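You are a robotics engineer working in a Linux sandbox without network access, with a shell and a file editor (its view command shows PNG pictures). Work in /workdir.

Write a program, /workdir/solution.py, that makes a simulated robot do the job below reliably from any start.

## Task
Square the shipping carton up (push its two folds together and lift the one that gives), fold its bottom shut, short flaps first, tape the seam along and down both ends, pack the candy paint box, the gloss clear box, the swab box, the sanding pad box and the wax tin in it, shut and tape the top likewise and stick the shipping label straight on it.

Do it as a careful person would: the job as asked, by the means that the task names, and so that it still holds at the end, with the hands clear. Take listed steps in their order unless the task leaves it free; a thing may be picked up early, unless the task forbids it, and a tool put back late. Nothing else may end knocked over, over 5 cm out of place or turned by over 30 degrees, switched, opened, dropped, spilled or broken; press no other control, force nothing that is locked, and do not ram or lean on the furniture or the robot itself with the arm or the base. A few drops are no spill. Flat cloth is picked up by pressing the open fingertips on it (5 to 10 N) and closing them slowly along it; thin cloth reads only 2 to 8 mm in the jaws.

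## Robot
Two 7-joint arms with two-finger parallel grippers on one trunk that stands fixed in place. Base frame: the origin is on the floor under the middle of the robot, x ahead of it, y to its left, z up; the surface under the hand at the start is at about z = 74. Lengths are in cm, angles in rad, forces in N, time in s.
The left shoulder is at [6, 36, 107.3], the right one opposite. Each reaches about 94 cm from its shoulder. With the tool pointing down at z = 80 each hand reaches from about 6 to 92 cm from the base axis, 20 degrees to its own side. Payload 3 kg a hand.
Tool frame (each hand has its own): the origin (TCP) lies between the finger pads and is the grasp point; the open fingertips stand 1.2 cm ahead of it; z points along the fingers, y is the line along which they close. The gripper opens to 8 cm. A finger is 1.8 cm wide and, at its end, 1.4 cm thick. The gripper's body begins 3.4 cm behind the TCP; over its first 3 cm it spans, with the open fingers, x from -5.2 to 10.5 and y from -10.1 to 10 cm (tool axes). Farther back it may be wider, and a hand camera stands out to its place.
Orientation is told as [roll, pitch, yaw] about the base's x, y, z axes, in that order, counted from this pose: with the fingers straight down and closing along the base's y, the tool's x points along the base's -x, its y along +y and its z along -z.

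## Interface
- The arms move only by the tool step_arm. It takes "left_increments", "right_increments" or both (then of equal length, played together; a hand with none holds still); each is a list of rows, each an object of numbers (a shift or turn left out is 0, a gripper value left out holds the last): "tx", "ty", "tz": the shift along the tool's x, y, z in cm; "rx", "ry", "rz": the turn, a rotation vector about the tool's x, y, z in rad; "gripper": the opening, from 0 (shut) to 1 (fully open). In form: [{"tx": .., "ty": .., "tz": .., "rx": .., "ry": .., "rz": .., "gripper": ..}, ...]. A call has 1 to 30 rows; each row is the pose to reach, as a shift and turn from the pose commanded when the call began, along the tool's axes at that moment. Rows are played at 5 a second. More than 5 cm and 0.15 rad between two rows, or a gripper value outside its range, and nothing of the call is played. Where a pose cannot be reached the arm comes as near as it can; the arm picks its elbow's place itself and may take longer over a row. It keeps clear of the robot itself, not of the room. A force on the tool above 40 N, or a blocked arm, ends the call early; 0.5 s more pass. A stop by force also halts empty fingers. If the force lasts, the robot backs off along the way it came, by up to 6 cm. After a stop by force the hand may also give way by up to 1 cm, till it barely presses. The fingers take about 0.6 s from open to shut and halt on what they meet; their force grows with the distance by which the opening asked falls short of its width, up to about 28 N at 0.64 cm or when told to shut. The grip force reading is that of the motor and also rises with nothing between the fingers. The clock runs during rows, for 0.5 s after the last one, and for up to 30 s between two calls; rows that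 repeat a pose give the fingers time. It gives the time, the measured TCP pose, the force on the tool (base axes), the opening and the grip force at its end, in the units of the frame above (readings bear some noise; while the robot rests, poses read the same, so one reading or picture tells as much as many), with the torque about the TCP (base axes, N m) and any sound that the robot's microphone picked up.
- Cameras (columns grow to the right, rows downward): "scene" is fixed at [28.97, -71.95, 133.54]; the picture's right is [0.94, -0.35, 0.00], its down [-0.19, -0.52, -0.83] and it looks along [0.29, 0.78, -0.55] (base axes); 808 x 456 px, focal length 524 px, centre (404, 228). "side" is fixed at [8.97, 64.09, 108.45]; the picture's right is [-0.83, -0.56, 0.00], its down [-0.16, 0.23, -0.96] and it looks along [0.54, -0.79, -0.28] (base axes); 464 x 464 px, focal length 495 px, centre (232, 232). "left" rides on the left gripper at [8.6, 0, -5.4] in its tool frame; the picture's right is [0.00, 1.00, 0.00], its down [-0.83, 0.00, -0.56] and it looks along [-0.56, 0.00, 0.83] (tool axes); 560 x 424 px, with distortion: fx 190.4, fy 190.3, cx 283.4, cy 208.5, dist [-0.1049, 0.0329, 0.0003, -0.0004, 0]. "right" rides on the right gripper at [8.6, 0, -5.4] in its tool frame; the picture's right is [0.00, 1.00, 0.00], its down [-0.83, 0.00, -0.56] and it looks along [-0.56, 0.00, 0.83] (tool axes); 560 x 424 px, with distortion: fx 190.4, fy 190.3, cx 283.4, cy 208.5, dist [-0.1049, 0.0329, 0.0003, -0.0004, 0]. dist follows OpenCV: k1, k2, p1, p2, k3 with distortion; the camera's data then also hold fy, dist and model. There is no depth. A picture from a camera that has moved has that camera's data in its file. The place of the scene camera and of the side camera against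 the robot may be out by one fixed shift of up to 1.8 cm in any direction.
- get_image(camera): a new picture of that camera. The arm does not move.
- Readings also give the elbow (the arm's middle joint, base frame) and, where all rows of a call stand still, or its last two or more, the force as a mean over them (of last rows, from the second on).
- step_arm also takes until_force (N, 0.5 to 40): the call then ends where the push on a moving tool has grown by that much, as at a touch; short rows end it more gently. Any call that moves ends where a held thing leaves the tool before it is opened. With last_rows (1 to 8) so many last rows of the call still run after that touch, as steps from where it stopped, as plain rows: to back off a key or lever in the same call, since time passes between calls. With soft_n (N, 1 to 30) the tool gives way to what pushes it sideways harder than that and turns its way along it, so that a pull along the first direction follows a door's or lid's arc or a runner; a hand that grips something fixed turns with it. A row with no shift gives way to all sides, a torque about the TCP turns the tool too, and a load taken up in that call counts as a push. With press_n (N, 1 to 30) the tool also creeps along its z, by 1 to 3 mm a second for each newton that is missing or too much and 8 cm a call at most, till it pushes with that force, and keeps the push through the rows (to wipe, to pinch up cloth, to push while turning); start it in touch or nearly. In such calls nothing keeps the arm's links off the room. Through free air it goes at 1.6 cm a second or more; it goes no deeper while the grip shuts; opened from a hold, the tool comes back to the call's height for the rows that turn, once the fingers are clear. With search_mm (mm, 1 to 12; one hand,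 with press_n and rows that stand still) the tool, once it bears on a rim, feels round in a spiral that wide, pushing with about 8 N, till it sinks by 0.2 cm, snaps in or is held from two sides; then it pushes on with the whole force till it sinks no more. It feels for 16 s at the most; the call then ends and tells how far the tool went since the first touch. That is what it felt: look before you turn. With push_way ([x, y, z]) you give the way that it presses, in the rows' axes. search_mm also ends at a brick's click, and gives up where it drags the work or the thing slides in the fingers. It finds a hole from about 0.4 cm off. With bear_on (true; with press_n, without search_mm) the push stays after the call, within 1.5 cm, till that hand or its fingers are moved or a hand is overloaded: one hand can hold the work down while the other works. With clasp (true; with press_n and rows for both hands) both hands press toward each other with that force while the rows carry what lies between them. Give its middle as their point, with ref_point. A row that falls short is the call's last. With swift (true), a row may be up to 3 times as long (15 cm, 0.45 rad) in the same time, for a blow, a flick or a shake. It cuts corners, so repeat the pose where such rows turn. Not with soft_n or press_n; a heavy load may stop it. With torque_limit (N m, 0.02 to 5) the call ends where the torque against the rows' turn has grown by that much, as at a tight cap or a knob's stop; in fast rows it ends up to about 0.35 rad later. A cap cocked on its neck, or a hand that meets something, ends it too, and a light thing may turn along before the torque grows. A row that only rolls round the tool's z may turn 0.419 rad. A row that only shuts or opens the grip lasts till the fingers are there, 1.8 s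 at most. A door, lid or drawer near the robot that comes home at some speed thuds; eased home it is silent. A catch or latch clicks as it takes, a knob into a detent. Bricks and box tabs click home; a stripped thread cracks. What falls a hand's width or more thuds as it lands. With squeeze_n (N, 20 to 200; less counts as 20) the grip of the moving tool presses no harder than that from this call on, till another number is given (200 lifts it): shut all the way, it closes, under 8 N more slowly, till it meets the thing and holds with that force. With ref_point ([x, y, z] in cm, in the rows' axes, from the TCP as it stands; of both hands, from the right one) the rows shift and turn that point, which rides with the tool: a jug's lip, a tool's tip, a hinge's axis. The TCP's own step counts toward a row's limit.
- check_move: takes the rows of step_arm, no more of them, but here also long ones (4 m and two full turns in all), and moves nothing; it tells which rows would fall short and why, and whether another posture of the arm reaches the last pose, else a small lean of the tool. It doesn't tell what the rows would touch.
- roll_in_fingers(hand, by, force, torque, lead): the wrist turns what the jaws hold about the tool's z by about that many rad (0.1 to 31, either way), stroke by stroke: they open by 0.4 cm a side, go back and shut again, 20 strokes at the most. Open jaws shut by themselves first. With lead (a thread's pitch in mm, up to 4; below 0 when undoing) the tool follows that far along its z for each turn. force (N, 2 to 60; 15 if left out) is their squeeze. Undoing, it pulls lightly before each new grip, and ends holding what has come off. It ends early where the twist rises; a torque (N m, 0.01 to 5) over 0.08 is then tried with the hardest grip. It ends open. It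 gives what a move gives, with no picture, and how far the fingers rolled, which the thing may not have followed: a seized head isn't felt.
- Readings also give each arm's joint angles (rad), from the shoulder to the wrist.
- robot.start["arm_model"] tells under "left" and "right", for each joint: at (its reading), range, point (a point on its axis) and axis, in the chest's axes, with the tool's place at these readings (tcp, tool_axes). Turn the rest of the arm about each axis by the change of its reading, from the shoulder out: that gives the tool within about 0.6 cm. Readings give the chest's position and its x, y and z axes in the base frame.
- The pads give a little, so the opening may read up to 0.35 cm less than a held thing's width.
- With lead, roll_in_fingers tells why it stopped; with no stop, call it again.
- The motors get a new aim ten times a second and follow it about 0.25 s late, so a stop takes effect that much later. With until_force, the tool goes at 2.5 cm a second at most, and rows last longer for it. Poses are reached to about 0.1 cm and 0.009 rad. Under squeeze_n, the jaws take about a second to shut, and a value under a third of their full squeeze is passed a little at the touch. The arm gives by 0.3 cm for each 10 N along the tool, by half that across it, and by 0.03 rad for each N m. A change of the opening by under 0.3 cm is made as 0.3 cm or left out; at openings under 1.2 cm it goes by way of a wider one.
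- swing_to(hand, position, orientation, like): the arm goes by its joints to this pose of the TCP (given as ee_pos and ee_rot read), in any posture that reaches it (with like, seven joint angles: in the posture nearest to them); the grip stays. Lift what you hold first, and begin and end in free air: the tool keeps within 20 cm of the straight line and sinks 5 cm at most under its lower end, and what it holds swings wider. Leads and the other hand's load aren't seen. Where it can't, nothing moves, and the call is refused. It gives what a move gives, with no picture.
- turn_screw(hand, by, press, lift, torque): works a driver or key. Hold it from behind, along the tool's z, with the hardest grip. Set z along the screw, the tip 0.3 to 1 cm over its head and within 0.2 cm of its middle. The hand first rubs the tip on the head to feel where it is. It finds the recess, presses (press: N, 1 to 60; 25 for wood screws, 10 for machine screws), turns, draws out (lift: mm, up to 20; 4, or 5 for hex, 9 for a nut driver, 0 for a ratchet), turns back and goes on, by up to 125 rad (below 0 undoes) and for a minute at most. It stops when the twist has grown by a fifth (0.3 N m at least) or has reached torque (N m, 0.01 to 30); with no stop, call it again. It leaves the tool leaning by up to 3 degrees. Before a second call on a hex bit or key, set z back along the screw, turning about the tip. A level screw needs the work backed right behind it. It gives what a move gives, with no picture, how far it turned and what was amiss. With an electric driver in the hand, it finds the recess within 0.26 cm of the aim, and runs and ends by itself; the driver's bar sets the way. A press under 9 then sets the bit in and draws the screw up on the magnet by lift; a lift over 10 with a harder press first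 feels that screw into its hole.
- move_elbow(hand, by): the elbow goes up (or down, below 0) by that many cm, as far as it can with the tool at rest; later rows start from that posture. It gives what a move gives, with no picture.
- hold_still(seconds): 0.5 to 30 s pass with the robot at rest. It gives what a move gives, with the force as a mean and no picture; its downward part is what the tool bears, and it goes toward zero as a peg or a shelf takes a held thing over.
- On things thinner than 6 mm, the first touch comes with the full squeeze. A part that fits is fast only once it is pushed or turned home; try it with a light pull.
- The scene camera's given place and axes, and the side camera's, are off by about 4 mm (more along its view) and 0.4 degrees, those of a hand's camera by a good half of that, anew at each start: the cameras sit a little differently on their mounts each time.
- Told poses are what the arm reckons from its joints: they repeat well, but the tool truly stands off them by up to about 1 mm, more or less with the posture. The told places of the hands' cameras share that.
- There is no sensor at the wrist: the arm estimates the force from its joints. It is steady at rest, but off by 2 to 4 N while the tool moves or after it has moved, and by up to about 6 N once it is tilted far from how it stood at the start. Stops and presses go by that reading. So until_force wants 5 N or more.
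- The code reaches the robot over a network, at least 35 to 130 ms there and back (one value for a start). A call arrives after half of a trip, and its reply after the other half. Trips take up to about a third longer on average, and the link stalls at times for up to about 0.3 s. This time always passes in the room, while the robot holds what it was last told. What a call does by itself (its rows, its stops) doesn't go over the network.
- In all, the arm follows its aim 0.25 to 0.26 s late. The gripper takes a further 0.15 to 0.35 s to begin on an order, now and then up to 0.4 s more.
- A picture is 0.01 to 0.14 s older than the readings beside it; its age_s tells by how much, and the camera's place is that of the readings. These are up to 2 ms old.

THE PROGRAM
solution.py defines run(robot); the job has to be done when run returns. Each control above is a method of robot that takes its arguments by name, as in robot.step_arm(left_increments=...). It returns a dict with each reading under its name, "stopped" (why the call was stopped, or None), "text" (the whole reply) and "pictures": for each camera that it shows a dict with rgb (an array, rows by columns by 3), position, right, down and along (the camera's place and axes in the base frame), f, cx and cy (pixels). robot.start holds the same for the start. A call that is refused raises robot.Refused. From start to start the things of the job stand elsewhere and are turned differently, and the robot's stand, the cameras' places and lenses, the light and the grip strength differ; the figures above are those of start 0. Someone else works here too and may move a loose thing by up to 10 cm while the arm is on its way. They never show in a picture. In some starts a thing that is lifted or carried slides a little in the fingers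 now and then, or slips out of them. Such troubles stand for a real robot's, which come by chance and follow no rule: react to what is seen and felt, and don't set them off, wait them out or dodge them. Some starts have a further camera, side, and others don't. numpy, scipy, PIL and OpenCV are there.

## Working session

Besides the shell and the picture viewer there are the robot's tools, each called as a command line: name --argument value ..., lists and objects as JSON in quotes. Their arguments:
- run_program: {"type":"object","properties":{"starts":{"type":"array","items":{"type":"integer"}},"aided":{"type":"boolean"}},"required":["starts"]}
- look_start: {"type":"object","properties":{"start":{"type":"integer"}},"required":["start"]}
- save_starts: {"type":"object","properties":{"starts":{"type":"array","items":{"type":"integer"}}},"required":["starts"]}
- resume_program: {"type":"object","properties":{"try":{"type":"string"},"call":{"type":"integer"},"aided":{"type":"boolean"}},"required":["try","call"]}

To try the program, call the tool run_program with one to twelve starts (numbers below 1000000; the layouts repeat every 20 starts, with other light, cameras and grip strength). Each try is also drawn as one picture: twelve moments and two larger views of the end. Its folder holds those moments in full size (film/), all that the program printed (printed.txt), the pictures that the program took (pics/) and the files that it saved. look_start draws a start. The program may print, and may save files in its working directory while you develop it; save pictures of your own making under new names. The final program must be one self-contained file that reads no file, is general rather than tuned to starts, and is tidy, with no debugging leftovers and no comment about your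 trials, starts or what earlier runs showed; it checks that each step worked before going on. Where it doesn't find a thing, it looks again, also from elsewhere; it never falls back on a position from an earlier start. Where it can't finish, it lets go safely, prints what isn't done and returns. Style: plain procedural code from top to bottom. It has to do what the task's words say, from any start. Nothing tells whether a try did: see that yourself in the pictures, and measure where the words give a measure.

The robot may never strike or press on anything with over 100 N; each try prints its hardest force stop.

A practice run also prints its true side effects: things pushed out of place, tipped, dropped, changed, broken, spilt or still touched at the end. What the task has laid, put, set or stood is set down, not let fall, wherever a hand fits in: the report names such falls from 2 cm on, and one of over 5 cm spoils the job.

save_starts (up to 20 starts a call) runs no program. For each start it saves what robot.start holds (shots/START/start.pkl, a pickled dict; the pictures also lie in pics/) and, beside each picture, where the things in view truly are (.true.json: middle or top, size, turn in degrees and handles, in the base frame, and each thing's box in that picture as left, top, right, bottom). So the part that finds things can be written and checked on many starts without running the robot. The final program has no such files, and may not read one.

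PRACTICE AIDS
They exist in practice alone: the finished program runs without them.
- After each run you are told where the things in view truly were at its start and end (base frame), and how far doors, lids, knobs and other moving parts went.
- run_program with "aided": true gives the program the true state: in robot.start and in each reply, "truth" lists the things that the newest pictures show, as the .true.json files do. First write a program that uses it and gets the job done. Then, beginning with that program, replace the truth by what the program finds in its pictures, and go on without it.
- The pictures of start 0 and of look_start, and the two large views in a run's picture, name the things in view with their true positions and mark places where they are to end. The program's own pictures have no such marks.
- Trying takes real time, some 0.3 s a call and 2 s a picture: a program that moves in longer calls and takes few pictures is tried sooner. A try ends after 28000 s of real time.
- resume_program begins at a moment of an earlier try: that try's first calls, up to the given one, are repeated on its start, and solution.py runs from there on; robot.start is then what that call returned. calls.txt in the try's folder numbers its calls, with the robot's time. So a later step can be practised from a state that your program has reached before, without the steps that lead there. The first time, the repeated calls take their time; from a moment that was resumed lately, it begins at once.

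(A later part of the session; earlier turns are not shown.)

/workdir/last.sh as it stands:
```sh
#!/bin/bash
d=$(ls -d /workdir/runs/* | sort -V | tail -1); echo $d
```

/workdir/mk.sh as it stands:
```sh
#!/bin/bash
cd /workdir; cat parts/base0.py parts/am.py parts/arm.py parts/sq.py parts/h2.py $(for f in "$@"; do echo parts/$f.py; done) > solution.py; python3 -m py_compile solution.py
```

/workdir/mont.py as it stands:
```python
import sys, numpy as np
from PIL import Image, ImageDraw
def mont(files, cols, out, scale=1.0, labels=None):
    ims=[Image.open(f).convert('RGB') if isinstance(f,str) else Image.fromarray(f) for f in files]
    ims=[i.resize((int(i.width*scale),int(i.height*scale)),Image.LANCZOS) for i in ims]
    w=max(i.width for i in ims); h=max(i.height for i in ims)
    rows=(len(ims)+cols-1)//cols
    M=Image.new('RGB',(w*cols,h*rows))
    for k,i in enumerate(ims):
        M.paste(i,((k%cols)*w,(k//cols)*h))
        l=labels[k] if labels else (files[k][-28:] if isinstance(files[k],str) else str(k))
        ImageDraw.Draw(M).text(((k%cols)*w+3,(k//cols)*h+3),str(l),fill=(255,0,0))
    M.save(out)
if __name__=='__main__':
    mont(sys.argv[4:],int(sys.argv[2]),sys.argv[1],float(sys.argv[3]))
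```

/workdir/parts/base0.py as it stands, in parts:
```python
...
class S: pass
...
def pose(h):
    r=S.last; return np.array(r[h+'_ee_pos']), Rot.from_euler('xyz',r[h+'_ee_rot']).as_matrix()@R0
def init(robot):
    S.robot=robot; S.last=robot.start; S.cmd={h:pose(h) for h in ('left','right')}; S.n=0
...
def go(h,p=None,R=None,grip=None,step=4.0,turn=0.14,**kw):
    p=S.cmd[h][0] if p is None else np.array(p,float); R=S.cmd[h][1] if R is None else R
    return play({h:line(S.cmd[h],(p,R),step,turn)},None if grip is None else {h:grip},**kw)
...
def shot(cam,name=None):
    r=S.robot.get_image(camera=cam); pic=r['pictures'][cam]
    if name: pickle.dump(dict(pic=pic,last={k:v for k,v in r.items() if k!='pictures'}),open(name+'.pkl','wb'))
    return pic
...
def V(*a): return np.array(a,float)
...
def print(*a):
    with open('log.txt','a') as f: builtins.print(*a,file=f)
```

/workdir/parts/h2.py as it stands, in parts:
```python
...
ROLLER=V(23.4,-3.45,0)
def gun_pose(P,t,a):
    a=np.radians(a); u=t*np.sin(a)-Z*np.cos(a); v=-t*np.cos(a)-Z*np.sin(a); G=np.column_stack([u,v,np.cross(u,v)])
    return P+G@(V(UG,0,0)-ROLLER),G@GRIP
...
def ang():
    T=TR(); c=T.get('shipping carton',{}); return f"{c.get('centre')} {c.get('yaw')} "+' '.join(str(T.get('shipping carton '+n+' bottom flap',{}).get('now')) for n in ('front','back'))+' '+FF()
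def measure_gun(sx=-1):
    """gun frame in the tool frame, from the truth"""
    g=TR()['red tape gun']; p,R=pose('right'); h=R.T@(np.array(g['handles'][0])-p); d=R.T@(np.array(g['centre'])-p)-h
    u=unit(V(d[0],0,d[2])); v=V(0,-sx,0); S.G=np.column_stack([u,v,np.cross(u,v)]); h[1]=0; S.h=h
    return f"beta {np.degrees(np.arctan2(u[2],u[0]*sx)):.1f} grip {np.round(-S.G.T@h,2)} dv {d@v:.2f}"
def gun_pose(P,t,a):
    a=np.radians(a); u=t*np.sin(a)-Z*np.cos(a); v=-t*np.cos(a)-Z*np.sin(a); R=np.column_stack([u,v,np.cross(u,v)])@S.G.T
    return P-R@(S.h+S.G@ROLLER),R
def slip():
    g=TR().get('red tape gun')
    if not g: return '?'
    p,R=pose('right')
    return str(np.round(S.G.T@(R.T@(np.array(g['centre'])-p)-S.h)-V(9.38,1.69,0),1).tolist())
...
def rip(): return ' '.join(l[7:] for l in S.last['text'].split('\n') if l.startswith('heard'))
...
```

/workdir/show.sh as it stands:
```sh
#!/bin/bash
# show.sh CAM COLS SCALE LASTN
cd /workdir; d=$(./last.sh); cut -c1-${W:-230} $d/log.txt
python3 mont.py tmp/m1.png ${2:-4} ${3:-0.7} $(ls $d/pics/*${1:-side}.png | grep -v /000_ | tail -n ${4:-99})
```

```bash
cd /workdir; tail -1 $(./last.sh)/calls.txt; W=300 ./show.sh right 3 0.75 6
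```

```text
210 380.4 s get_image
[ 46.8 -14.4  87.6] [0.00819645 0.99996641 0.        ] [38.1, -14.3, 87.6] -91.0 47.6 47.7 L[-0.9, -0.5, 0.0] R[0.5, -2.0, -0.6]
[38.2, -14.3, 87.7] -91.0 47.5 47.6 L[-0.7, 12.6, 2.8] R[1.3, -10.5, 0.2]
[42.5, -11.5, 87.6] -80.0 None None L[-1.9, -1.2, -0.7] R[0.3, 1.8, 0.4] [0.3, 0.32, 0.0, 2.5, 1.96, 1.22, 0.3] [0.03, 0.55, -0.25, 2.11, 1.21, 1.66, 0.42]
[42.5, -11.5, 87.6] -80.0 47.0 47.0 L[-1.4, -0.7, -0.4] R[0.5, -0.4, -0.2]
[ 51.1 -10.   92.9] [-0.17238033  0.98503047  0.        ]
[-2.14, 0.48, 1.5, 2.66, -2.03, 0.08, -1.9]
gun [51.2, -46.5, 76.9] h [[41.9, -48.8, 76.9]] yaw 3.0 tilt 0 | tcp [46.9, -48.6, 78.0] F[1.2, 0.5, 1.6] T[0.11, 0.25, 0.22] w4.4 g0.1 [-1.82, 1.02, 1.02, 2.52, -2.51, 0.4, -1.88]
gun [51.2, -46.6, 76.9] h [[41.9, -48.8, 76.9]] yaw 3.0 tilt 0 | tcp [46.9, -48.6, 78.0] F[1.1, 1.2, 1.2] T[0.05, 0.03, 0.25] w2.19 g26.9
gun [51.1, -46.6, 88.8] h [[41.9, -48.8, 88.9]] yaw 3.0 tilt 1 | tcp [46.8, -48.6, 89.9] F[0.5, -0.3, -4.4] T[-0.09, 0.31, 0.4] w2.19 g26.8 beta 35.4 grip [4.93 0.   1.09] dv 1.69 [-2.01, 0.55, 1.34, 2.62, -2.11, 0.09, -1.93]
beta 36.1 grip [4.94 0.   1.06] dv 1.72 [-1.75, 0.66, 1.25, 2.25, -2.08, -0.54, 1.79]
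[0.4, -0.08, 0.24, 2.23, 0.44, 0.74, -1.05]
6 [42.5, -11.5, 87.6] -80.0 47.0 47.0 L[-1.3, -0.2, 1.2] R[1.2, 1.0, -2.8]
1 [42.6, -11.5, 87.6] -80.0 78.8 78.6 L[-1.7, -1.1, 9.9] R[1.0, 0.3, -3.6]
0.3 [42.6, -11.5, 87.6] -80.0 84.9 84.7 L[-2.4, -1.4, 11.3] R[1.0, 0.2, -3.6]
0 [42.6, -11.5, 87.6] -80.0 87.5 87.2 L[-1.9, -0.4, 11.7] R[1.0, 0.3, -3.6]
-0.2 [42.6, -11.5, 87.6] -80.0 89.8 89.6 L[-3.6, -1.6, 11.8] R[1.1, 0.3, -3.7]
beta 36.2 grip [5.01 0.   1.1 ] dv 1.74 [-1.75, 0.96, 1.25, 2.4, -2.03, -0.27, 1.51]
-13.9  [42.6, -11.5, 87.6] -80.0 90.0 90.0 L[-3.1, 0.9, 11.9] R[0.7, 0.0, -3.8] [-0.0, 0.0, 0.0] [-0.2, 0.0, 0.42]
-13.75  [42.6, -11.5, 87.6] -80.0 90.0 90.0 L[-2.9, 0.7, 11.4] R[0.4, -0.7, -3.3] [0.0, 0.0, 0.1] [-0.26, 0.02, 0.41]
-13.6  [42.6, -11.5, 87.6] -80.0 90.1 90.0 L[-2.7, 0.5, 11.4] R[0.6, -2.6, -3.4] [-0.1, 0.0, -0.0] [-0.37, 0.0, 0.45]
-13.45 rip [42.6, -11.5, 87.6] -80.0 90.1 90.0 L[-2.9, 1.3, 11.7] R[2.0, -4.1, -3.3] [0.0, 0.1, 0.1] [-0.55, 0.1, 0.51]
-13.25 -3.5 45  | [42.6, -11.5, 87.7] -80.0 90.1 90.0 L[-2.9, 1.3, 11.3] R[2.6, -6.6, -1.5] [-0.0, 0.1, 0.0] [-1.79, 1.04, 1.3, 2.44, -2.04, -0.17, 1.48]
-13.25 -2 45  | [42.6, -11.5, 87.7] -80.0 90.1 90.0 L[-2.8, 1.3, 11.4] R[1.6, -3.6, -4.8] [0.0, 0.1, 0.0] [-1.79, 0.97, 1.32, 2.44, -2.0, -0.22, 1.5]
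-13.25 -0.6 45 rip | [42.6, -11.5, 87.7] -80.0 90.1 90.1 L[-3.4, 1.5, 11.6] R[1.3, -2.9, -5.5] [-0.0, 0.1, 0.0] [-1.8, 0.9, 1.35, 2.44, -2.0, -0.26, 1.56]
-13.1 0.2 40  | [42.6, -11.5, 87.7] -80.0 90.3 90.2 L[-3.0, 0.9, 9.2] R[2.8, -5.7, -1.0] [0.0, 0.1, 0.1] [-1.85, 0.81, 1.45, 2.46, -1.97, -0.24, 1.57]
-12.7 0.75 34 rip | [42.6, -11.5, 87.6] -80.0 90.3 90.2 L[-2.8, 1.4, 9.7] R[1.1, 0.2, -4.5] [-0.0, 0.0, 0.0] [-1.92, 0.72, 1.58, 2.49, -1.95, -0.21, 1.58]
-12 1.0 28  | [42.6, -11.5, 87.6] -80.0 90.3 90.3 L[-2.2, 1.3, 9.3] R[0.9, -0.8, -2.8] [-0.0, 0.0, 0.0] [-2.0, 0.67, 1.74, 2.52, -1.93, -0.15, 1.59]
-8 1.0 27  | [42.6, -11.3, 87.6] -80.0 90.3 90.3 L[-1.9, 2.0, 8.9] R[-1.0, -1.0, -1.7] [-0.5, 0.0, 0.2] [-1.96, 0.78, 1.82, 2.58, -1.95, 0.04, 1.63]
-3 1.0 25  | [42.6, -11.3, 87.6] -80.0 90.3 90.3 L[-2.4, 2.0, 8.9] R[1.6, -0.1, -3.4] [-0.4, -0.0, 0.1] [-1.85, 0.88, 1.9, 2.62, -1.97, 0.26, 1.7]
left off [42.5, -11.3, 87.6] -80.0 90.1 90.1 L[-0.9, -0.9, -0.8] R[1.8, 1.2, -2.9]
2 1.0 2 snap | [42.5, -11.3, 87.6] -80.0 90.1 90.1 L[-2.5, -0.5, -0.5] R[2.2, -0.2, -3.6] [-0.5, 0.0, 0.2] [-1.76, 0.63, 2.3, 2.57, -1.67, 0.61, 1.59]
7 1.0 -22  | [42.5, -11.3, 87.6] -80.0 90.1 90.1 L[-2.4, -1.3, 0.0] R[1.5, 0.1, -2.8] [-0.5, 0.0, 0.1] [-1.53, 0.26, 2.45, 2.33, -1.41, 0.93, 1.42]
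12 1.0 -45  | [42.5, -11.3, 87.6] -80.0 90.1 90.1 L[-2.1, -1.1, 0.4] R[1.4, 0.1, -2.8] [-0.5, 0.0, 0.1] [-1.39, -0.23, 2.46, 1.98, -1.16, 1.12, 1.16]
12.9 0.8 -52  | [42.5, -11.3, 87.6] -80.0 90.1 90.1 L[-1.9, -1.1, 0.5] R[2.0, -0.8, -0.8] [-0.5, -0.0, 0.1] [-1.38, -0.37, 2.47, 1.88, -1.1, 1.16, 1.07]
13.5 0.2 -60  | [42.5, -11.3, 87.6] -80.0 90.1 90.1 L[-1.5, -1.6, 0.8] R[1.1, -0.2, -1.1] [-0.5, 0.0, 0.1] [-1.31, -0.54, 2.4, 1.78, -1.02, 1.18, 0.97]
13.65 -0.8 -70  | [42.5, -11.3, 87.6] -80.0 90.1 90.1 L[-1.7, -1.8, 0.5] R[1.5, -0.1, -2.1] [-0.4, -0.0, 0.1] [-1.33, -0.72, 2.42, 1.67, -0.98, 1.25, 0.86]
```

View /workdir/tmp/m1.png

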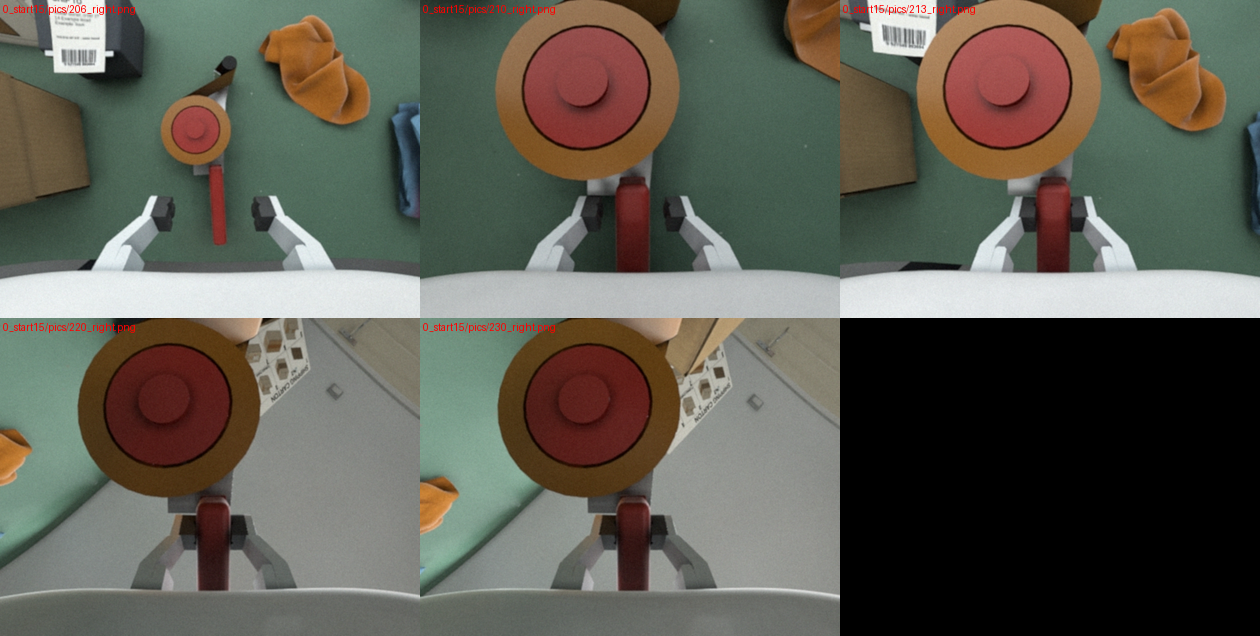

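```bash
cd /workdir; sed -n '190,204p' runs/030_start15/calls.txt; cat > parts/t6.py <<'E'
def run(robot):
    init(robot); shot('right'); C=V(51.1,-10.0,92.9); l=V(-0.17238033,0.98503047,0); b=np.cross(l,Z)
    print(measure_gun(1))
    def G(s,z,a): return gun_pose(C+l*s+Z*z,l,a)
    def where():
        p,R=pose('right'); d=p+R@(S.h+S.G@ROLLER)-C; return np.round([d@l,d@b,d[2]],2).tolist()
    def run_(pts):
        for s,z,a in pts:
            ok=go('right',*G(s,z,a),step=.5,turn=.05); print(round(s,2),z,a,where(),rip(),'|',ang(),slip())
            if not ok: raise SystemExit
    print(where(),ang())
    run_([(s,1.0,28) for s in (-11.7,-11.3,-11,-10.5,-10,-9,-8)])
    run_([(-8,z,28) for z in (.9,.8,.7,.6)])
    run_([(-6,.8,27),(-3,.8,25)])
    shot('scene')
E
./mk.sh t6
```

```text
190 336.8 s step_arm
191 337.6 s step_arm
192 338.4 s step_arm
193 339.5 s step_arm
194 340.9 s step_arm
195 342.5 s step_arm
196 344.3 s step_arm
197 346.0 s step_arm
198 348.4 s step_arm
199 351.4 s step_arm
200 352.6 s step_arm
201 353.8 s step_arm
202 356.6 s step_arm
203 356.7 s get_image
204 362.5 s step_arm
```

```bash
cd /workdir; ls; cat mk.sh; cat parts/base0.py; cat parts/h2.py; cat parts/t6.py
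```

```text
__pycache__
crop.sh
kin.py
last.sh
mk.sh
mont.py
parts
pics
py
runs
shots
show.sh
solution.py
start0
tmp
vis.py
#!/bin/bash
cd /workdir; cat parts/base0.py parts/am.py parts/arm.py parts/sq.py parts/h2.py $(for f in "$@"; do echo parts/$f.py; done) > solution.py; python3 -m py_compile solution.py
import numpy as np, cv2, time, pickle
from scipy.spatial.transform import Rotation as Rot

R0 = np.diag([-1.0, 1.0, -1.0])
X, Y, Z = np.eye(3)
class S: pass
def unit(v):
    v=np.asarray(v,float); return v/np.linalg.norm(v)
def rot(axis,deg): return Rot.from_rotvec(unit(axis)*np.radians(deg)).as_matrix()
def axes(z,x):
    z=unit(z); x=np.asarray(x,float); x=unit(x-z*(x@z)); return np.column_stack([x,np.cross(z,x),z])
def rpy(R): return list(map(float,Rot.from_matrix(R@R0.T).as_euler('xyz')))
def pose(h):
    r=S.last; return np.array(r[h+'_ee_pos']), Rot.from_euler('xyz',r[h+'_ee_rot']).as_matrix()@R0
def init(robot):
    S.robot=robot; S.last=robot.start; S.cmd={h:pose(h) for h in ('left','right')}; S.n=0
def note(tag=''):
    r=S.last
    print(tag,'t',r['time_s'],'stop',r['stopped'],*[f"\n   {h[0]} {r[h+'_ee_pos']} F{r[h+'_wrist_force']} T{r[h+'_ft_torque']} w{r[h+'_gripper_width']} q{r[h+'_joint angles']}" for h in ('left','right')])
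def line(a,b,step,turn):
    (p,R),(q,Q)=a,b
    w=Rot.from_matrix(R.T@Q).as_rotvec()
    n=max(1,int(np.ceil(max(np.linalg.norm(q-p)/step,np.linalg.norm(w)/turn))))
    return [(p+(q-p)*k/n,R@Rot.from_rotvec(w*k/n).as_matrix()) for k in range(1,n+1)]
def play(paths,grip=None,**kw):
    n=max(len(p) for p in paths.values())
    paths={h:list(p)+[p[-1]]*(n-len(p)) for h,p in paths.items()}
    lead={h:line(S.cmd[h],p[0],4.5,.14) for h,p in paths.items()}; m=max(map(len,lead.values()))
    paths={h:lead[h]+[p[0]]*(m-len(lead[h]))+p[1:] for h,p in paths.items()}; n+=m-1
    for i in range(0,n,30):
        args={}
        for h,path in paths.items():
            p,R=S.cmd[h]; rows=[]
            for q,Q in path[i:i+30]:
                t=R.T@(q-p); w=Rot.from_matrix(R.T@Q).as_rotvec()
                row=dict(zip(('tx','ty','tz','rx','ry','rz'),map(float,[*t,*w])))
                if grip and h in grip: row['gripper']=float(grip[h])
                rows.append(row)
            args[h+'_increments']=rows
        S.last=S.robot.step_arm(**args,**kw)
        for h in paths: S.cmd[h]=paths[h][i:i+30][-1]
        odd=[l for l in S.last['text'].split('\n') if any(w in l.lower() for w in ('out of reach','left the','slip'))]
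        if odd: print('!!',odd)
        if S.last['stopped'] or 'out of reach' in S.last['text']:
            print('STOP',S.last['stopped'])
            for h in paths: S.cmd[h]=pose(h)
            return False
    return True
def go(h,p=None,R=None,grip=None,step=4.0,turn=0.14,**kw):
    p=S.cmd[h][0] if p is None else np.array(p,float); R=S.cmd[h][1] if R is None else R
    return play({h:line(S.cmd[h],(p,R),step,turn)},None if grip is None else {h:grip},**kw)
def swing(h,p,R,like=None):
    kw={} if like is None else dict(like=list(map(float,like)))
    S.last=S.robot.swing_to(hand=h,position=list(map(float,p)),orientation=rpy(R),**kw); S.cmd[h]=pose(h)
def shot(cam,name=None):
    r=S.robot.get_image(camera=cam); pic=r['pictures'][cam]
    if name: pickle.dump(dict(pic=pic,last={k:v for k,v in r.items() if k!='pictures'}),open(name+'.pkl','wb'))
    return pic
CAM=np.array([8.6,0,-5.4]); CAMR=np.array([[0,-.8269,-.5623],[1,0,0],[0,-.5623,.8269]])
def look_pose(eye,at,up):
    a=unit(np.array(at,float)-eye); d=-np.array(up,float); d=unit(d-a*(d@a))
    C=np.column_stack([np.cross(d,a),d,a]); R=C@CAMR.T
    R=Rot.from_matrix(R).as_matrix()
    return np.array(eye,float)-R@CAM,R
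def truth(tag='',full=False):
    T={t['name']:t for t in S.last.get('truth',[])}
    c=T.get('shipping carton',{})
    print(tag,'| t',S.last['time_s'],'carton',c.get('centre'),'yaw',c.get('yaw'),'tilt',c.get('tilt'),{n[16:].replace(' flap','').replace('bottom','B').replace('top','T'):t['now'] for n,t in T.items() if 'now' in t})
    if full:
        for n,t in T.items(): print('    ',t)
    return T
def brief(tag=''):
    r=S.last
    print(tag,'t',r['time_s'],r['stopped'] or '',*[f"{h[0]} {np.round(r[h+'_ee_pos'],1).tolist()} F{r[h+'_wrist_force']} w{r[h+'_gripper_width']}" for h in ('left','right')], [l for l in r['text'].split('\n') if 'sound' in l.lower() or 'heard' in l.lower()] or '')
def both(l,r,grip=None,step=4.0,turn=0.14,**kw):
    a=line(S.cmd['left'],l,step,turn); b=line(S.cmd['right'],r,step,turn)
    n=max(len(a),len(b))
    def ln(a,b):
        (p,R),(q,Q)=a,b; w=Rot.from_matrix(R.T@Q).as_rotvec()
        return [(p+(np.array(q)-p)*k/n,R@Rot.from_rotvec(w*k/n).as_matrix()) for k in range(1,n+1)]
    return play({'left':ln(S.cmd['left'],l),'right':ln(S.cmd['right'],r)},grip,**kw)
def V(*a): return np.array(a,float)
def wall():
    T={t['name']:t for t in S.last.get('truth',[])}; c=T.get('shipping carton',{})
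    w=[t['now'] if 'back' not in n else round(180-t['now'],1) for n,t in T.items() if n.endswith('wall')]
    r=S.last
    return f"th {w[:1]} c {c.get('centre')} tilt {c.get('tilt')} L {r['left_ee_pos'][1:]} {r['left_wrist_force'][1:]} R {r['right_ee_pos'][1:]} {r['right_wrist_force'][1:]}"
def by(h,d,**kw): return go(h,S.cmd[h][0]+np.array(d,float),**kw)
import builtins
def print(*a):
    with open('log.txt','a') as f: builtins.print(*a,file=f)
def flaps():
    T={t['name']:t for t in S.last.get('truth',[])}
    c=T.get('shipping carton',{})
    return f"c {c.get('centre')} yaw {c.get('yaw')} tilt {c.get('tilt')} "+' '.join(f"{n[16:].replace(' flap','').replace('bottom','B').replace('top','T').replace('front','f').replace('back','b').replace('left','l').replace('right','r').replace(' ','')}={t['now']}" for n,t in T.items() if 'now' in t)
def FF(): return f"L{S.last['left_wrist_force']} R{S.last['right_wrist_force']}"
def clasp_pose(M,Q,half,tilt,side):
    """M middle, Q rotation applied to the base arrangement (tool x up); side +1 left"""
    z=V(0,-side*np.cos(np.radians(tilt)),-np.sin(np.radians(tilt)))
    R=axes(z,Z)
    edge=V(0,side*half,0)+Z*0.9
    p=edge-R@V(.9,0,1.2)
    return M+Q@p,Q@R
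def TR(): return {t['name']:t for t in S.last.get('truth',[])}
def carton():
    T=TR(); c=T['shipping carton']; f=np.array(c['centre']); a=np.radians(c['yaw']); l=V(np.cos(a),np.sin(a),0)
    if l[1]<0: l=-l
    b=np.cross(l,Z); W={n.split()[2]:np.array(t['centre']) for n,t in T.items() if n.endswith('wall')}
    if 'left' in W and 'right' in W:
        C=(W['left']+W['right'])/2; l=W['left']-W['right']; l[2]=0; l=unit(l)*np.sign(l[1]); return C,l,np.cross(l,Z)
    o=[np.array(t['centre']) for n,t in T.items() if 'carton' in n and 'now' in t]
    return f+b*8.65*np.sign((np.mean(o,0)-f)@b),l,b
def fold_pose(H,n,x,phi,r=4.2,tilt=20,lift=0):
    t=np.radians(phi); a=np.radians(tilt)
    d=n*np.sin(t)+Z*np.cos(t); m=-n*np.cos(t)+Z*np.sin(t); z=n*np.sin(a)-Z*np.cos(a); e=n*np.cos(a)+Z*np.sin(a)
    tip=H+r*d+m*(.18+.7*abs(e@m)+lift)
    return tip-4.7*e-1.2*z,axes(z,x)
HOME={'left':[0.094, 0.061, 0.028, 2.211, -0.002, 0.869, 0.124],'right':[0.199, -0.024, 0.126, 2.068, 0.003, 1.098, 0.323]}
def up(P,d): return (P[0]+np.array(d,float),P[1])
def short_fold(C,l,b,zh,top,wait):
    HL=np.r_[C[:2],zh]+l*12.15; HR=np.r_[C[:2],zh]-l*12.15
    def P(phi,lift=0): return fold_pose(HL,-l,-b,phi,lift=lift),fold_pose(HR,l,-b,phi,lift=lift)
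    return P
def long_fold(C,l,b,zh):
    HB=np.r_[C[:2],zh]+b*8.65; HF=np.r_[C[:2],zh]-b*8.65
    def P(phi,lift=0,r=4.2): return fold_pose(HF,b,l,phi,r,lift=lift),fold_pose(HB,-b,-l,phi,r,lift=lift)
    return P
UG,BETA=4.6,12
GRIP=axes(V(np.sin(np.radians(BETA)),0,-np.cos(np.radians(BETA))),X)
ROLLER=V(23.4,-3.45,0)
def gun_pose(P,t,a):
    a=np.radians(a); u=t*np.sin(a)-Z*np.cos(a); v=-t*np.cos(a)-Z*np.sin(a); G=np.column_stack([u,v,np.cross(u,v)])
    return P+G@(V(UG,0,0)-ROLLER),G@GRIP
def gun():
    g=TR().get('red tape gun',{}); r=S.last
    return f"gun {g.get('centre')} h {g.get('handles')} yaw {g.get('yaw')} tilt {g.get('tilt')} | tcp {np.round(r['right_ee_pos'],1).tolist()} F{r['right_wrist_force']} T{r['right_ft_torque']} w{r['right_gripper_width']} g{r['right_gripper_force']}"
def gunframe():
    g=TR()['red tape gun']; return np.array(g['handles'][0]),rot(Z,g['yaw'])
def ang():
    T=TR(); c=T.get('shipping carton',{}); return f"{c.get('centre')} {c.get('yaw')} "+' '.join(str(T.get('shipping carton '+n+' bottom flap',{}).get('now')) for n in ('front','back'))+' '+FF()
def measure_gun(sx=-1):
    """gun frame in the tool frame, from the truth"""
    g=TR()['red tape gun']; p,R=pose('right'); h=R.T@(np.array(g['handles'][0])-p); d=R.T@(np.array(g['centre'])-p)-h
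    u=unit(V(d[0],0,d[2])); v=V(0,-sx,0); S.G=np.column_stack([u,v,np.cross(u,v)]); h[1]=0; S.h=h
    return f"beta {np.degrees(np.arctan2(u[2],u[0]*sx)):.1f} grip {np.round(-S.G.T@h,2)} dv {d@v:.2f}"
def gun_pose(P,t,a):
    a=np.radians(a); u=t*np.sin(a)-Z*np.cos(a); v=-t*np.cos(a)-Z*np.sin(a); R=np.column_stack([u,v,np.cross(u,v)])@S.G.T
    return P-R@(S.h+S.G@ROLLER),R
def slip():
    g=TR().get('red tape gun')
    if not g: return '?'
    p,R=pose('right')
    return str(np.round(S.G.T@(R.T@(np.array(g['centre'])-p)-S.h)-V(9.38,1.69,0),1).tolist())
def odd():
    return [l for l in S.last['text'].split('\n') if not any(l.startswith(k) for k in ('time_s','left_','right_','chest','left joints','right joints'))]
def rip(): return ' '.join(l[7:] for l in S.last['text'].split('\n') if l.startswith('heard'))
def grip_now(h,g,n=5,**kw): play({h:[S.cmd[h]]*n},{h:g},**kw)
def qq(h='right'): return str(np.round(S.last[h+'_joint angles'],2).tolist())
def run(robot):
    init(robot); shot('right'); C=V(51.1,-10.0,92.9); l=V(-0.17238033,0.98503047,0); b=np.cross(l,Z)
    print(measure_gun(1))
    def G(s,z,a): return gun_pose(C+l*s+Z*z,l,a)
    def where():
        p,R=pose('right'); d=p+R@(S.h+S.G@ROLLER)-C; return np.round([d@l,d@b,d[2]],2).tolist()
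    def run_(pts):
        for s,z,a in pts:
            ok=go('right',*G(s,z,a),step=.5,turn=.05); print(round(s,2),z,a,where(),rip(),'|',ang(),slip())
            if not ok: raise SystemExit
    print(where(),ang())
    run_([(s,1.0,28) for s in (-11.7,-11.3,-11,-10.5,-10,-9,-8)])
    run_([(-8,z,28) for z in (.9,.8,.7,.6)])
    run_([(-6,.8,27),(-3,.8,25)])
    shot('scene')
```

```bash
cd /workdir; cat parts/arm.py; cat parts/sq.py; cat parts/t1.py; cat parts/t5.py; cat last.sh show.sh crop.sh py
```

```text
def forward(h,q):
    m=S.arms[h]; R=np.eye(3); t=np.zeros(3); P=[]; A=[]
    for point,axis,turn in zip(np.array(m['point']),np.array(m['axis']),np.array(q)-m['at']):
        P.append(R@point+t); A.append(R@axis); r=Rot.from_rotvec(unit(axis)*turn).as_matrix(); t=t+R@(point-r@point); R=R@r
    p=R@m['tcp']+t; J=np.vstack([np.cross(A,p-np.array(P)).T/30,np.array(A).T])
    return p+S.last['chest position'],Rot.from_matrix(R@np.array(m['tool_axes']).T).as_matrix(),J
def solve(h,q,p,R=None):
    lo,hi=np.array(S.arms[h]['range']).T; q=np.array(q,float)
    for _ in range(40):
        a,B,J=forward(h,q); e=(p-a)/30
        if R is not None: e=np.r_[e,Rot.from_matrix(R@B.T).as_rotvec()]
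        J=J[:len(e)]; d=J.T@np.linalg.solve(J@J.T+2e-3*np.eye(len(e)),e)
        q=np.clip(q+d*min(1,.3/(np.abs(d).max()+1e-9)),lo+.08,hi-.08)
        if np.abs(d).max()<1e-3: break
    return q
def travel(h,p,R,like,rise=0):
    q0=np.array(S.last[h+'_joint angles']); p0=pose(h)[0]; q1=solve(h,like,p,R); n=int(np.ceil(np.abs(q1-q0).max()/.8))
    for k in np.arange(1,n)/n:
        q=solve(h,q0+(q1-q0)*k,p0+(p-p0)*k+Z*rise*np.sin(np.pi*k)); swing(h,*forward(h,q)[:2],q)
    swing(h,p,R,q1)
_init=init
def init(robot):
    _init(robot); S.arms=robot.start.get('arm_model',ARM0)
def hand2d(face, n, w, ang, flip):
    """face: point on wall (s,h); n outward normal; w along wall; ang: pointing direction (deg) in (s,h)"""
    d=V(np.cos(np.radians(ang)),np.sin(np.radians(ang))); side=V(-d[1],d[0])
    k=np.sign(side@-n) or 1.0            # edge nearest the wall
    edge=face+w*np.sign(k*side@w)*0.9 if abs(side@w)>1e-6 else face
    tcp=edge-k*side*0.9-d*1.2
    return tcp,d,side*flip
def hold(th,a,b,al,ar,squeeze=0.0):
    t=np.radians(th); w=V(np.cos(t),np.sin(t)); n=V(-w[1],w[0])
    L=hand2d(a*w+(.35-squeeze)*n,n,w,al,-1); Rr=hand2d(V(24,0)+(17-b)*w-(.35-squeeze)*n,-n,w,ar,-1)
    return L,Rr
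def world(H,O,Q):
    """Q columns: s, h, tube axis"""
    return [(O+Q[:,:2]@p,axes(Q[:,:2]@d,Q[:,:2]@x)) for p,d,x in H]
def pair(P,**kw): return play({'left':[p[0] for p in P],'right':[p[1] for p in P]},**kw)
def square(x0,yl0):
    RL=axes(-Z,Y); RR=axes(-Z,Y)
    both((V(x0,yl0+2,90),RL),(V(x0,yl0-43,90),RR),{'left':.55,'right':.55})
    both((V(x0,yl0+1.8,75.4),RL),(V(x0,yl0-42.7,75.4),RR),step=1.5)
    shot('side')
    both((V(x0,yl0+.6,75.4),RL),(V(x0,yl0-41.6,75.4),RR),step=.3)
    for i in range(12):
        F=(S.last['left_wrist_force'][1]-S.last['right_wrist_force'][1])/2
        if F>27: break
        d=min(.4,(29-F)*.025)
        both((S.cmd['left'][0]-Y*d,RL),(S.cmd['right'][0]+Y*d,RR))
    print(F,wall(),S.cmd['left'][0],S.cmd['right'][0])
    f0=(42.8-(S.cmd['left'][0][1]-S.cmd['right'][0][1]))/2
    def poses(a,first=True):
        t=np.radians(a)
        f=np.interp(a,[2,6,20,40],[f0,f0,.3,.1])
        yl=yl0-np.interp(a,[10,50],[0,7.5]) if first else yl0-7.5
        tilt=np.interp(a,[38,100],[0,42]); st,ct=np.sin(np.radians(tilt)),np.cos(np.radians(tilt)); lean=np.arcsin(max(2.2*st,11.4*st-4.6*ct+.8)/24)
        Q=np.column_stack([-Y*np.cos(lean)-Z*np.sin(lean),Z*np.cos(lean)-Y*np.sin(lean),X])
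        O=V(x0,yl,74.35+24*np.sin(lean))
        R=rot(X,-tilt)@RL
        tip=O+Q@V(-.35*np.sin(t)*(1-tilt/42),-.15,0)
        pl=tip-R@V(-.9,0,1.2)-Y*f
        pr=O+Q@V(24+17*np.cos(t)+.35*np.sin(t),17*np.sin(t)-.35*np.cos(t),0)+V(0,-.9+f,.8)
        return (pl,R),(pr,RR)
    for a0,a1,n in [(2,10,8),(10,50,14),(50,100,14)]:
        pair([poses(b) for b in np.linspace(a0,a1,n+1)[1:]]); print(a1,wall())
    pair([poses(b,False) for b in np.linspace(100,50,15)[1:]]); print('back',wall())
    O=V(x0,yl0-7.5,74.35); Q=np.column_stack([-Y,Z,X])
    L,_=world(hold(50,5.5,0,-80,0),O,Q)
    by('left',[0,1,0],step=1); by('left',[0,0,5],step=2); print('free',wall())
    go('left',L[0]+V(0,1,1),L[1],step=2); go('left',L[0],L[1],step=.5); print('regrip',wall())
    P=[]
    for k in np.linspace(0,1,16)[1:]:
        th=50+40*k; t=np.radians(th)
        L,_=world(hold(th,5.5+k,0,-80+42*k,0,.05),O,Q)
        pr=O+Q@V(24+17*np.cos(t)+.35*np.sin(t),17*np.sin(t)-.35*np.cos(t),0)+V(0,-.8,.8-1.0*k)
        P.append((L,(pr,RR)))
    pair(P); print('90',wall()); shot('side')
    pair([world(hold(90,6.5,.5+3*k,-38,-90-55*k,.05),O,Q) for k in np.linspace(0,1,13)[1:]]); print('slid',wall()); shot('side')
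    return O,Q
def stand(O,Q,goal):
    a,b=6.5,3.5
    def slope(th):
        t=np.radians(th); e=17-a-b; return np.degrees(np.arctan2(e*np.sin(t),24+e*np.cos(t)))
    def mid(th):
        t=np.radians(th); return V(12,0,0)+(a+17-b)/2*V(np.cos(t),np.sin(t),0)
    g=slope(90); M0=O+Q@mid(90); M1=V(goal[0],goal[1],95)
    P=[]
    for k in np.linspace(0,1,16)[1:]:
        Qk=rot(X,g*k)@Q; M=M0+(M1-M0)*k
        P.append(world(hold(90,a,b,-38+(g+38)*k,-145+(-180+g+145)*k,.05),M-Qk@mid(90),Qk))
    pair(P); print('up',wall()); shot('side')
    def at(th,turn,M):
        g=slope(th); Qk=rot(Y,turn)@rot(X,g)@Q
        return world(hold(th,a,b,g,-180+g,.05),M-Qk@mid(th),Qk)
    pair([at(90,90*k,M1) for k in np.linspace(0,1,16)[1:]]); print('turned',wall())
    M2=V(goal[0],goal[1],74+13.65+.7)
    pair([at(90,90,M1+(M2-M1)*k) for k in np.linspace(0,1,7)[1:]]); print('low',wall()); shot('side'); truth()
    return at,M2
def run(robot):
    init(robot); shot('side')
    RR=axes(-Z,Y); S.cmd['right']=(S.cmd['right'][0],RR)
    go('right',V(48.1,-27.1,90.0),step=.5)
    RL=S.cmd['left'][1]
    l0=S.cmd['left'][0].copy(); r0=S.cmd['right'][0].copy()
    def P(th):
        t=np.radians(th-90); tilt=np.interp(th,[100,130],[0,35]); R=rot(X,tilt)@RR
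        tip=r0+RR@V(.9,0,1.2)
        return (l0+V(0,-24*(1-np.cos(t))-.15,24*np.sin(t)),RL),(tip-R@V(.9,0,1.2),R)
    th0=90
    for th in list(range(95,146,5))+list(range(135,49,-10)):
        pair([P(a) for a in np.linspace(th0,th,5)[1:]]); th0=th; print(th,wall())
        if th in (120,145): shot('side')
        if th<95 and th0>0 and S.last['time_s']>0 and th==85: break
    for k in range(6):
        both((S.cmd['left'][0]+V(0,1,0),RL),(S.cmd['right'][0]+V(0,-1,0),S.cmd['right'][1]),step=.3); print(wall())
    shot('side')
def run(robot):
    init(robot); shot('side'); C,l,b=carton(); print(C,l,ang())
    both(up(S.cmd['left'],(0,25,3)),up(S.cmd['right'],(0,-25,3)))
    M=V(C[0],C[1],88); Q=np.column_stack([b,l,Z])
    L=clasp_pose(M,Q,17,12,1); R=clasp_pose(M,Q,17,12,-1)
    travel('left',L[0]+Z*14+l*4,L[1],[0.49,0.2,0.08,2.32,1.76,0.88,0.68]); travel('right',R[0]+Z*14-l*4,R[1],[0.03,0.06,-0.39,2.44,1.05,1.45,0.59])
    both(L,R,{'left':.7,'right':.7}); both(clasp_pose(M,Q,12,12,1),clasp_pose(M,Q,12,12,-1),step=1); print(ang())
    def K(M,Q,h=12): return clasp_pose(M,Q,h,12,1),clasp_pose(M,Q,h,12,-1)
    both(*K(M+Z,Q)); M2=V(51,-10,88); Q2=rot(Z,10)
    both(*K(M2+Z,Q2),step=2,turn=.05); both(*K(M2,Q2),step=.5); both(*K(M2,Q2,16),step=2); print(ang(),qq('left'),qq())
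    both(*[up(p,Z*18) for p in K(M2,Q2,18)]); shot('side'); print(ang()); C,l,b=carton(); C[2]=92.9; print(C,l)
    be=np.radians(35); R=axes(V(np.sin(be),0,-np.cos(be)),X)
    travel('right',V(46.5,-48,92),R,[-2.08,0.62,1.4,2.68,-2.1,0.15,-1.92],rise=8); shot('right'); print(qq())
    H,G=gunframe(); R=G@R; p=H+G@V(5.0,0,1.1)
    go('right',p+Z*8,R,grip=.55); go('right',p,step=1.5); print(gun(),qq()); shot('right')
    grip_now('right',0); print(gun()); by('right',(0,0,12),step=1); shot('right'); print(gun(),measure_gun(1),qq())
    def G(s,z,a): return gun_pose(C+l*s+Z*z,l,a)
    travel('right',*G(-19,3,45),[-1.9,1.0,1.4,2.45,-1.9,-0.1,1.3],rise=8); shot('right'); print(measure_gun(1),qq())
    RL=axes(-Z*np.cos(.4)-l*np.sin(.4),l); tip=C+l*9.5
    travel('left',tip+Z*14-RL[:,2]*1.2,RL,[0.47,-0.03,0.2,2.18,0.38,0.7,-0.89]); print(qq('left'))
    for h in (6,1,.3,0,-.2):
        go('left',tip+Z*h-RL[:,2]*1.2,step=1); print(h,ang())
    go('right',*G(-15,-3.5,45)); shot('right'); print(measure_gun(1),qq()); go('right',*G(-14.2,-3.5,45))
    for s in np.arange(-13.9,-12.3,.15):
        go('right',*G(s,-3.5,45),step=.3); print(round(s,2),rip(),ang(),slip(),S.last['right_ft_torque'])
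        if rip(): break
    def run_(pts):
        for s,z,a in pts:
            ok=go('right',*G(s,z,a),step=.5,turn=.05); print(round(s,2),z,a,rip(),'|',ang(),slip(),qq())
            if not ok: raise SystemExit
    s+=.2
    run_([(s,-3.5,45),(s,-2,45),(s,-.6,45),(s+.15,.2,40),(s+.55,.75,34),(-12,1.0,28),(-8,1.0,27),(-3,1.0,25)])
    by('left',(0,0,1.5),step=.5); by('left',(0,3,8)); print('left off',ang()); go('left',V(58,42,112)); shot('scene')
    run_([(2,1.0,2),(7,1.0,-22),(12,1.0,-45),(12.9,.8,-52),(13.5,.2,-60),(13.65,-.8,-70)])
    shot('scene')
#!/bin/bash
d=$(ls -d /workdir/runs/* | sort -V | tail -1); echo $d
#!/bin/bash
# show.sh CAM COLS SCALE LASTN
cd /workdir; d=$(./last.sh); cut -c1-${W:-230} $d/log.txt
python3 mont.py tmp/m1.png ${2:-4} ${3:-0.7} $(ls $d/pics/*${1:-side}.png | grep -v /000_ | tail -n ${4:-99})
#!/bin/bash
# crop.sh CAM LASTN x0 y0 x1 y1 zoom cols
cd /workdir; d=$(./last.sh); cut -c1-${W:-230} $d/log.txt
./py - $d "$@" <<'PY'
import sys; from vis import *
d,cam,n,x0,y0,x1,y1,z,c=sys.argv[1:]; fs=sorted(glob.glob(f'{d}/pics/*_{cam}.png'),key=lambda f:int(f.split('/')[-1].split('_')[0]))[-int(n):]
mont([cv2.resize(np.array(Image.open(f).convert('RGB'))[int(y0):int(y1),int(x0):int(x1)],None,fx=float(z),fy=float(z),interpolation=cv2.INTER_CUBIC) for f in fs],int(c),'tmp/m1.png',labels=[f.split('/')[-1][:-4] for f in fs])
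PY
#!/bin/bash
cd /workdir; PYTHONPATH=/workdir:$PYTHONPATH exec python3 "$@"
```

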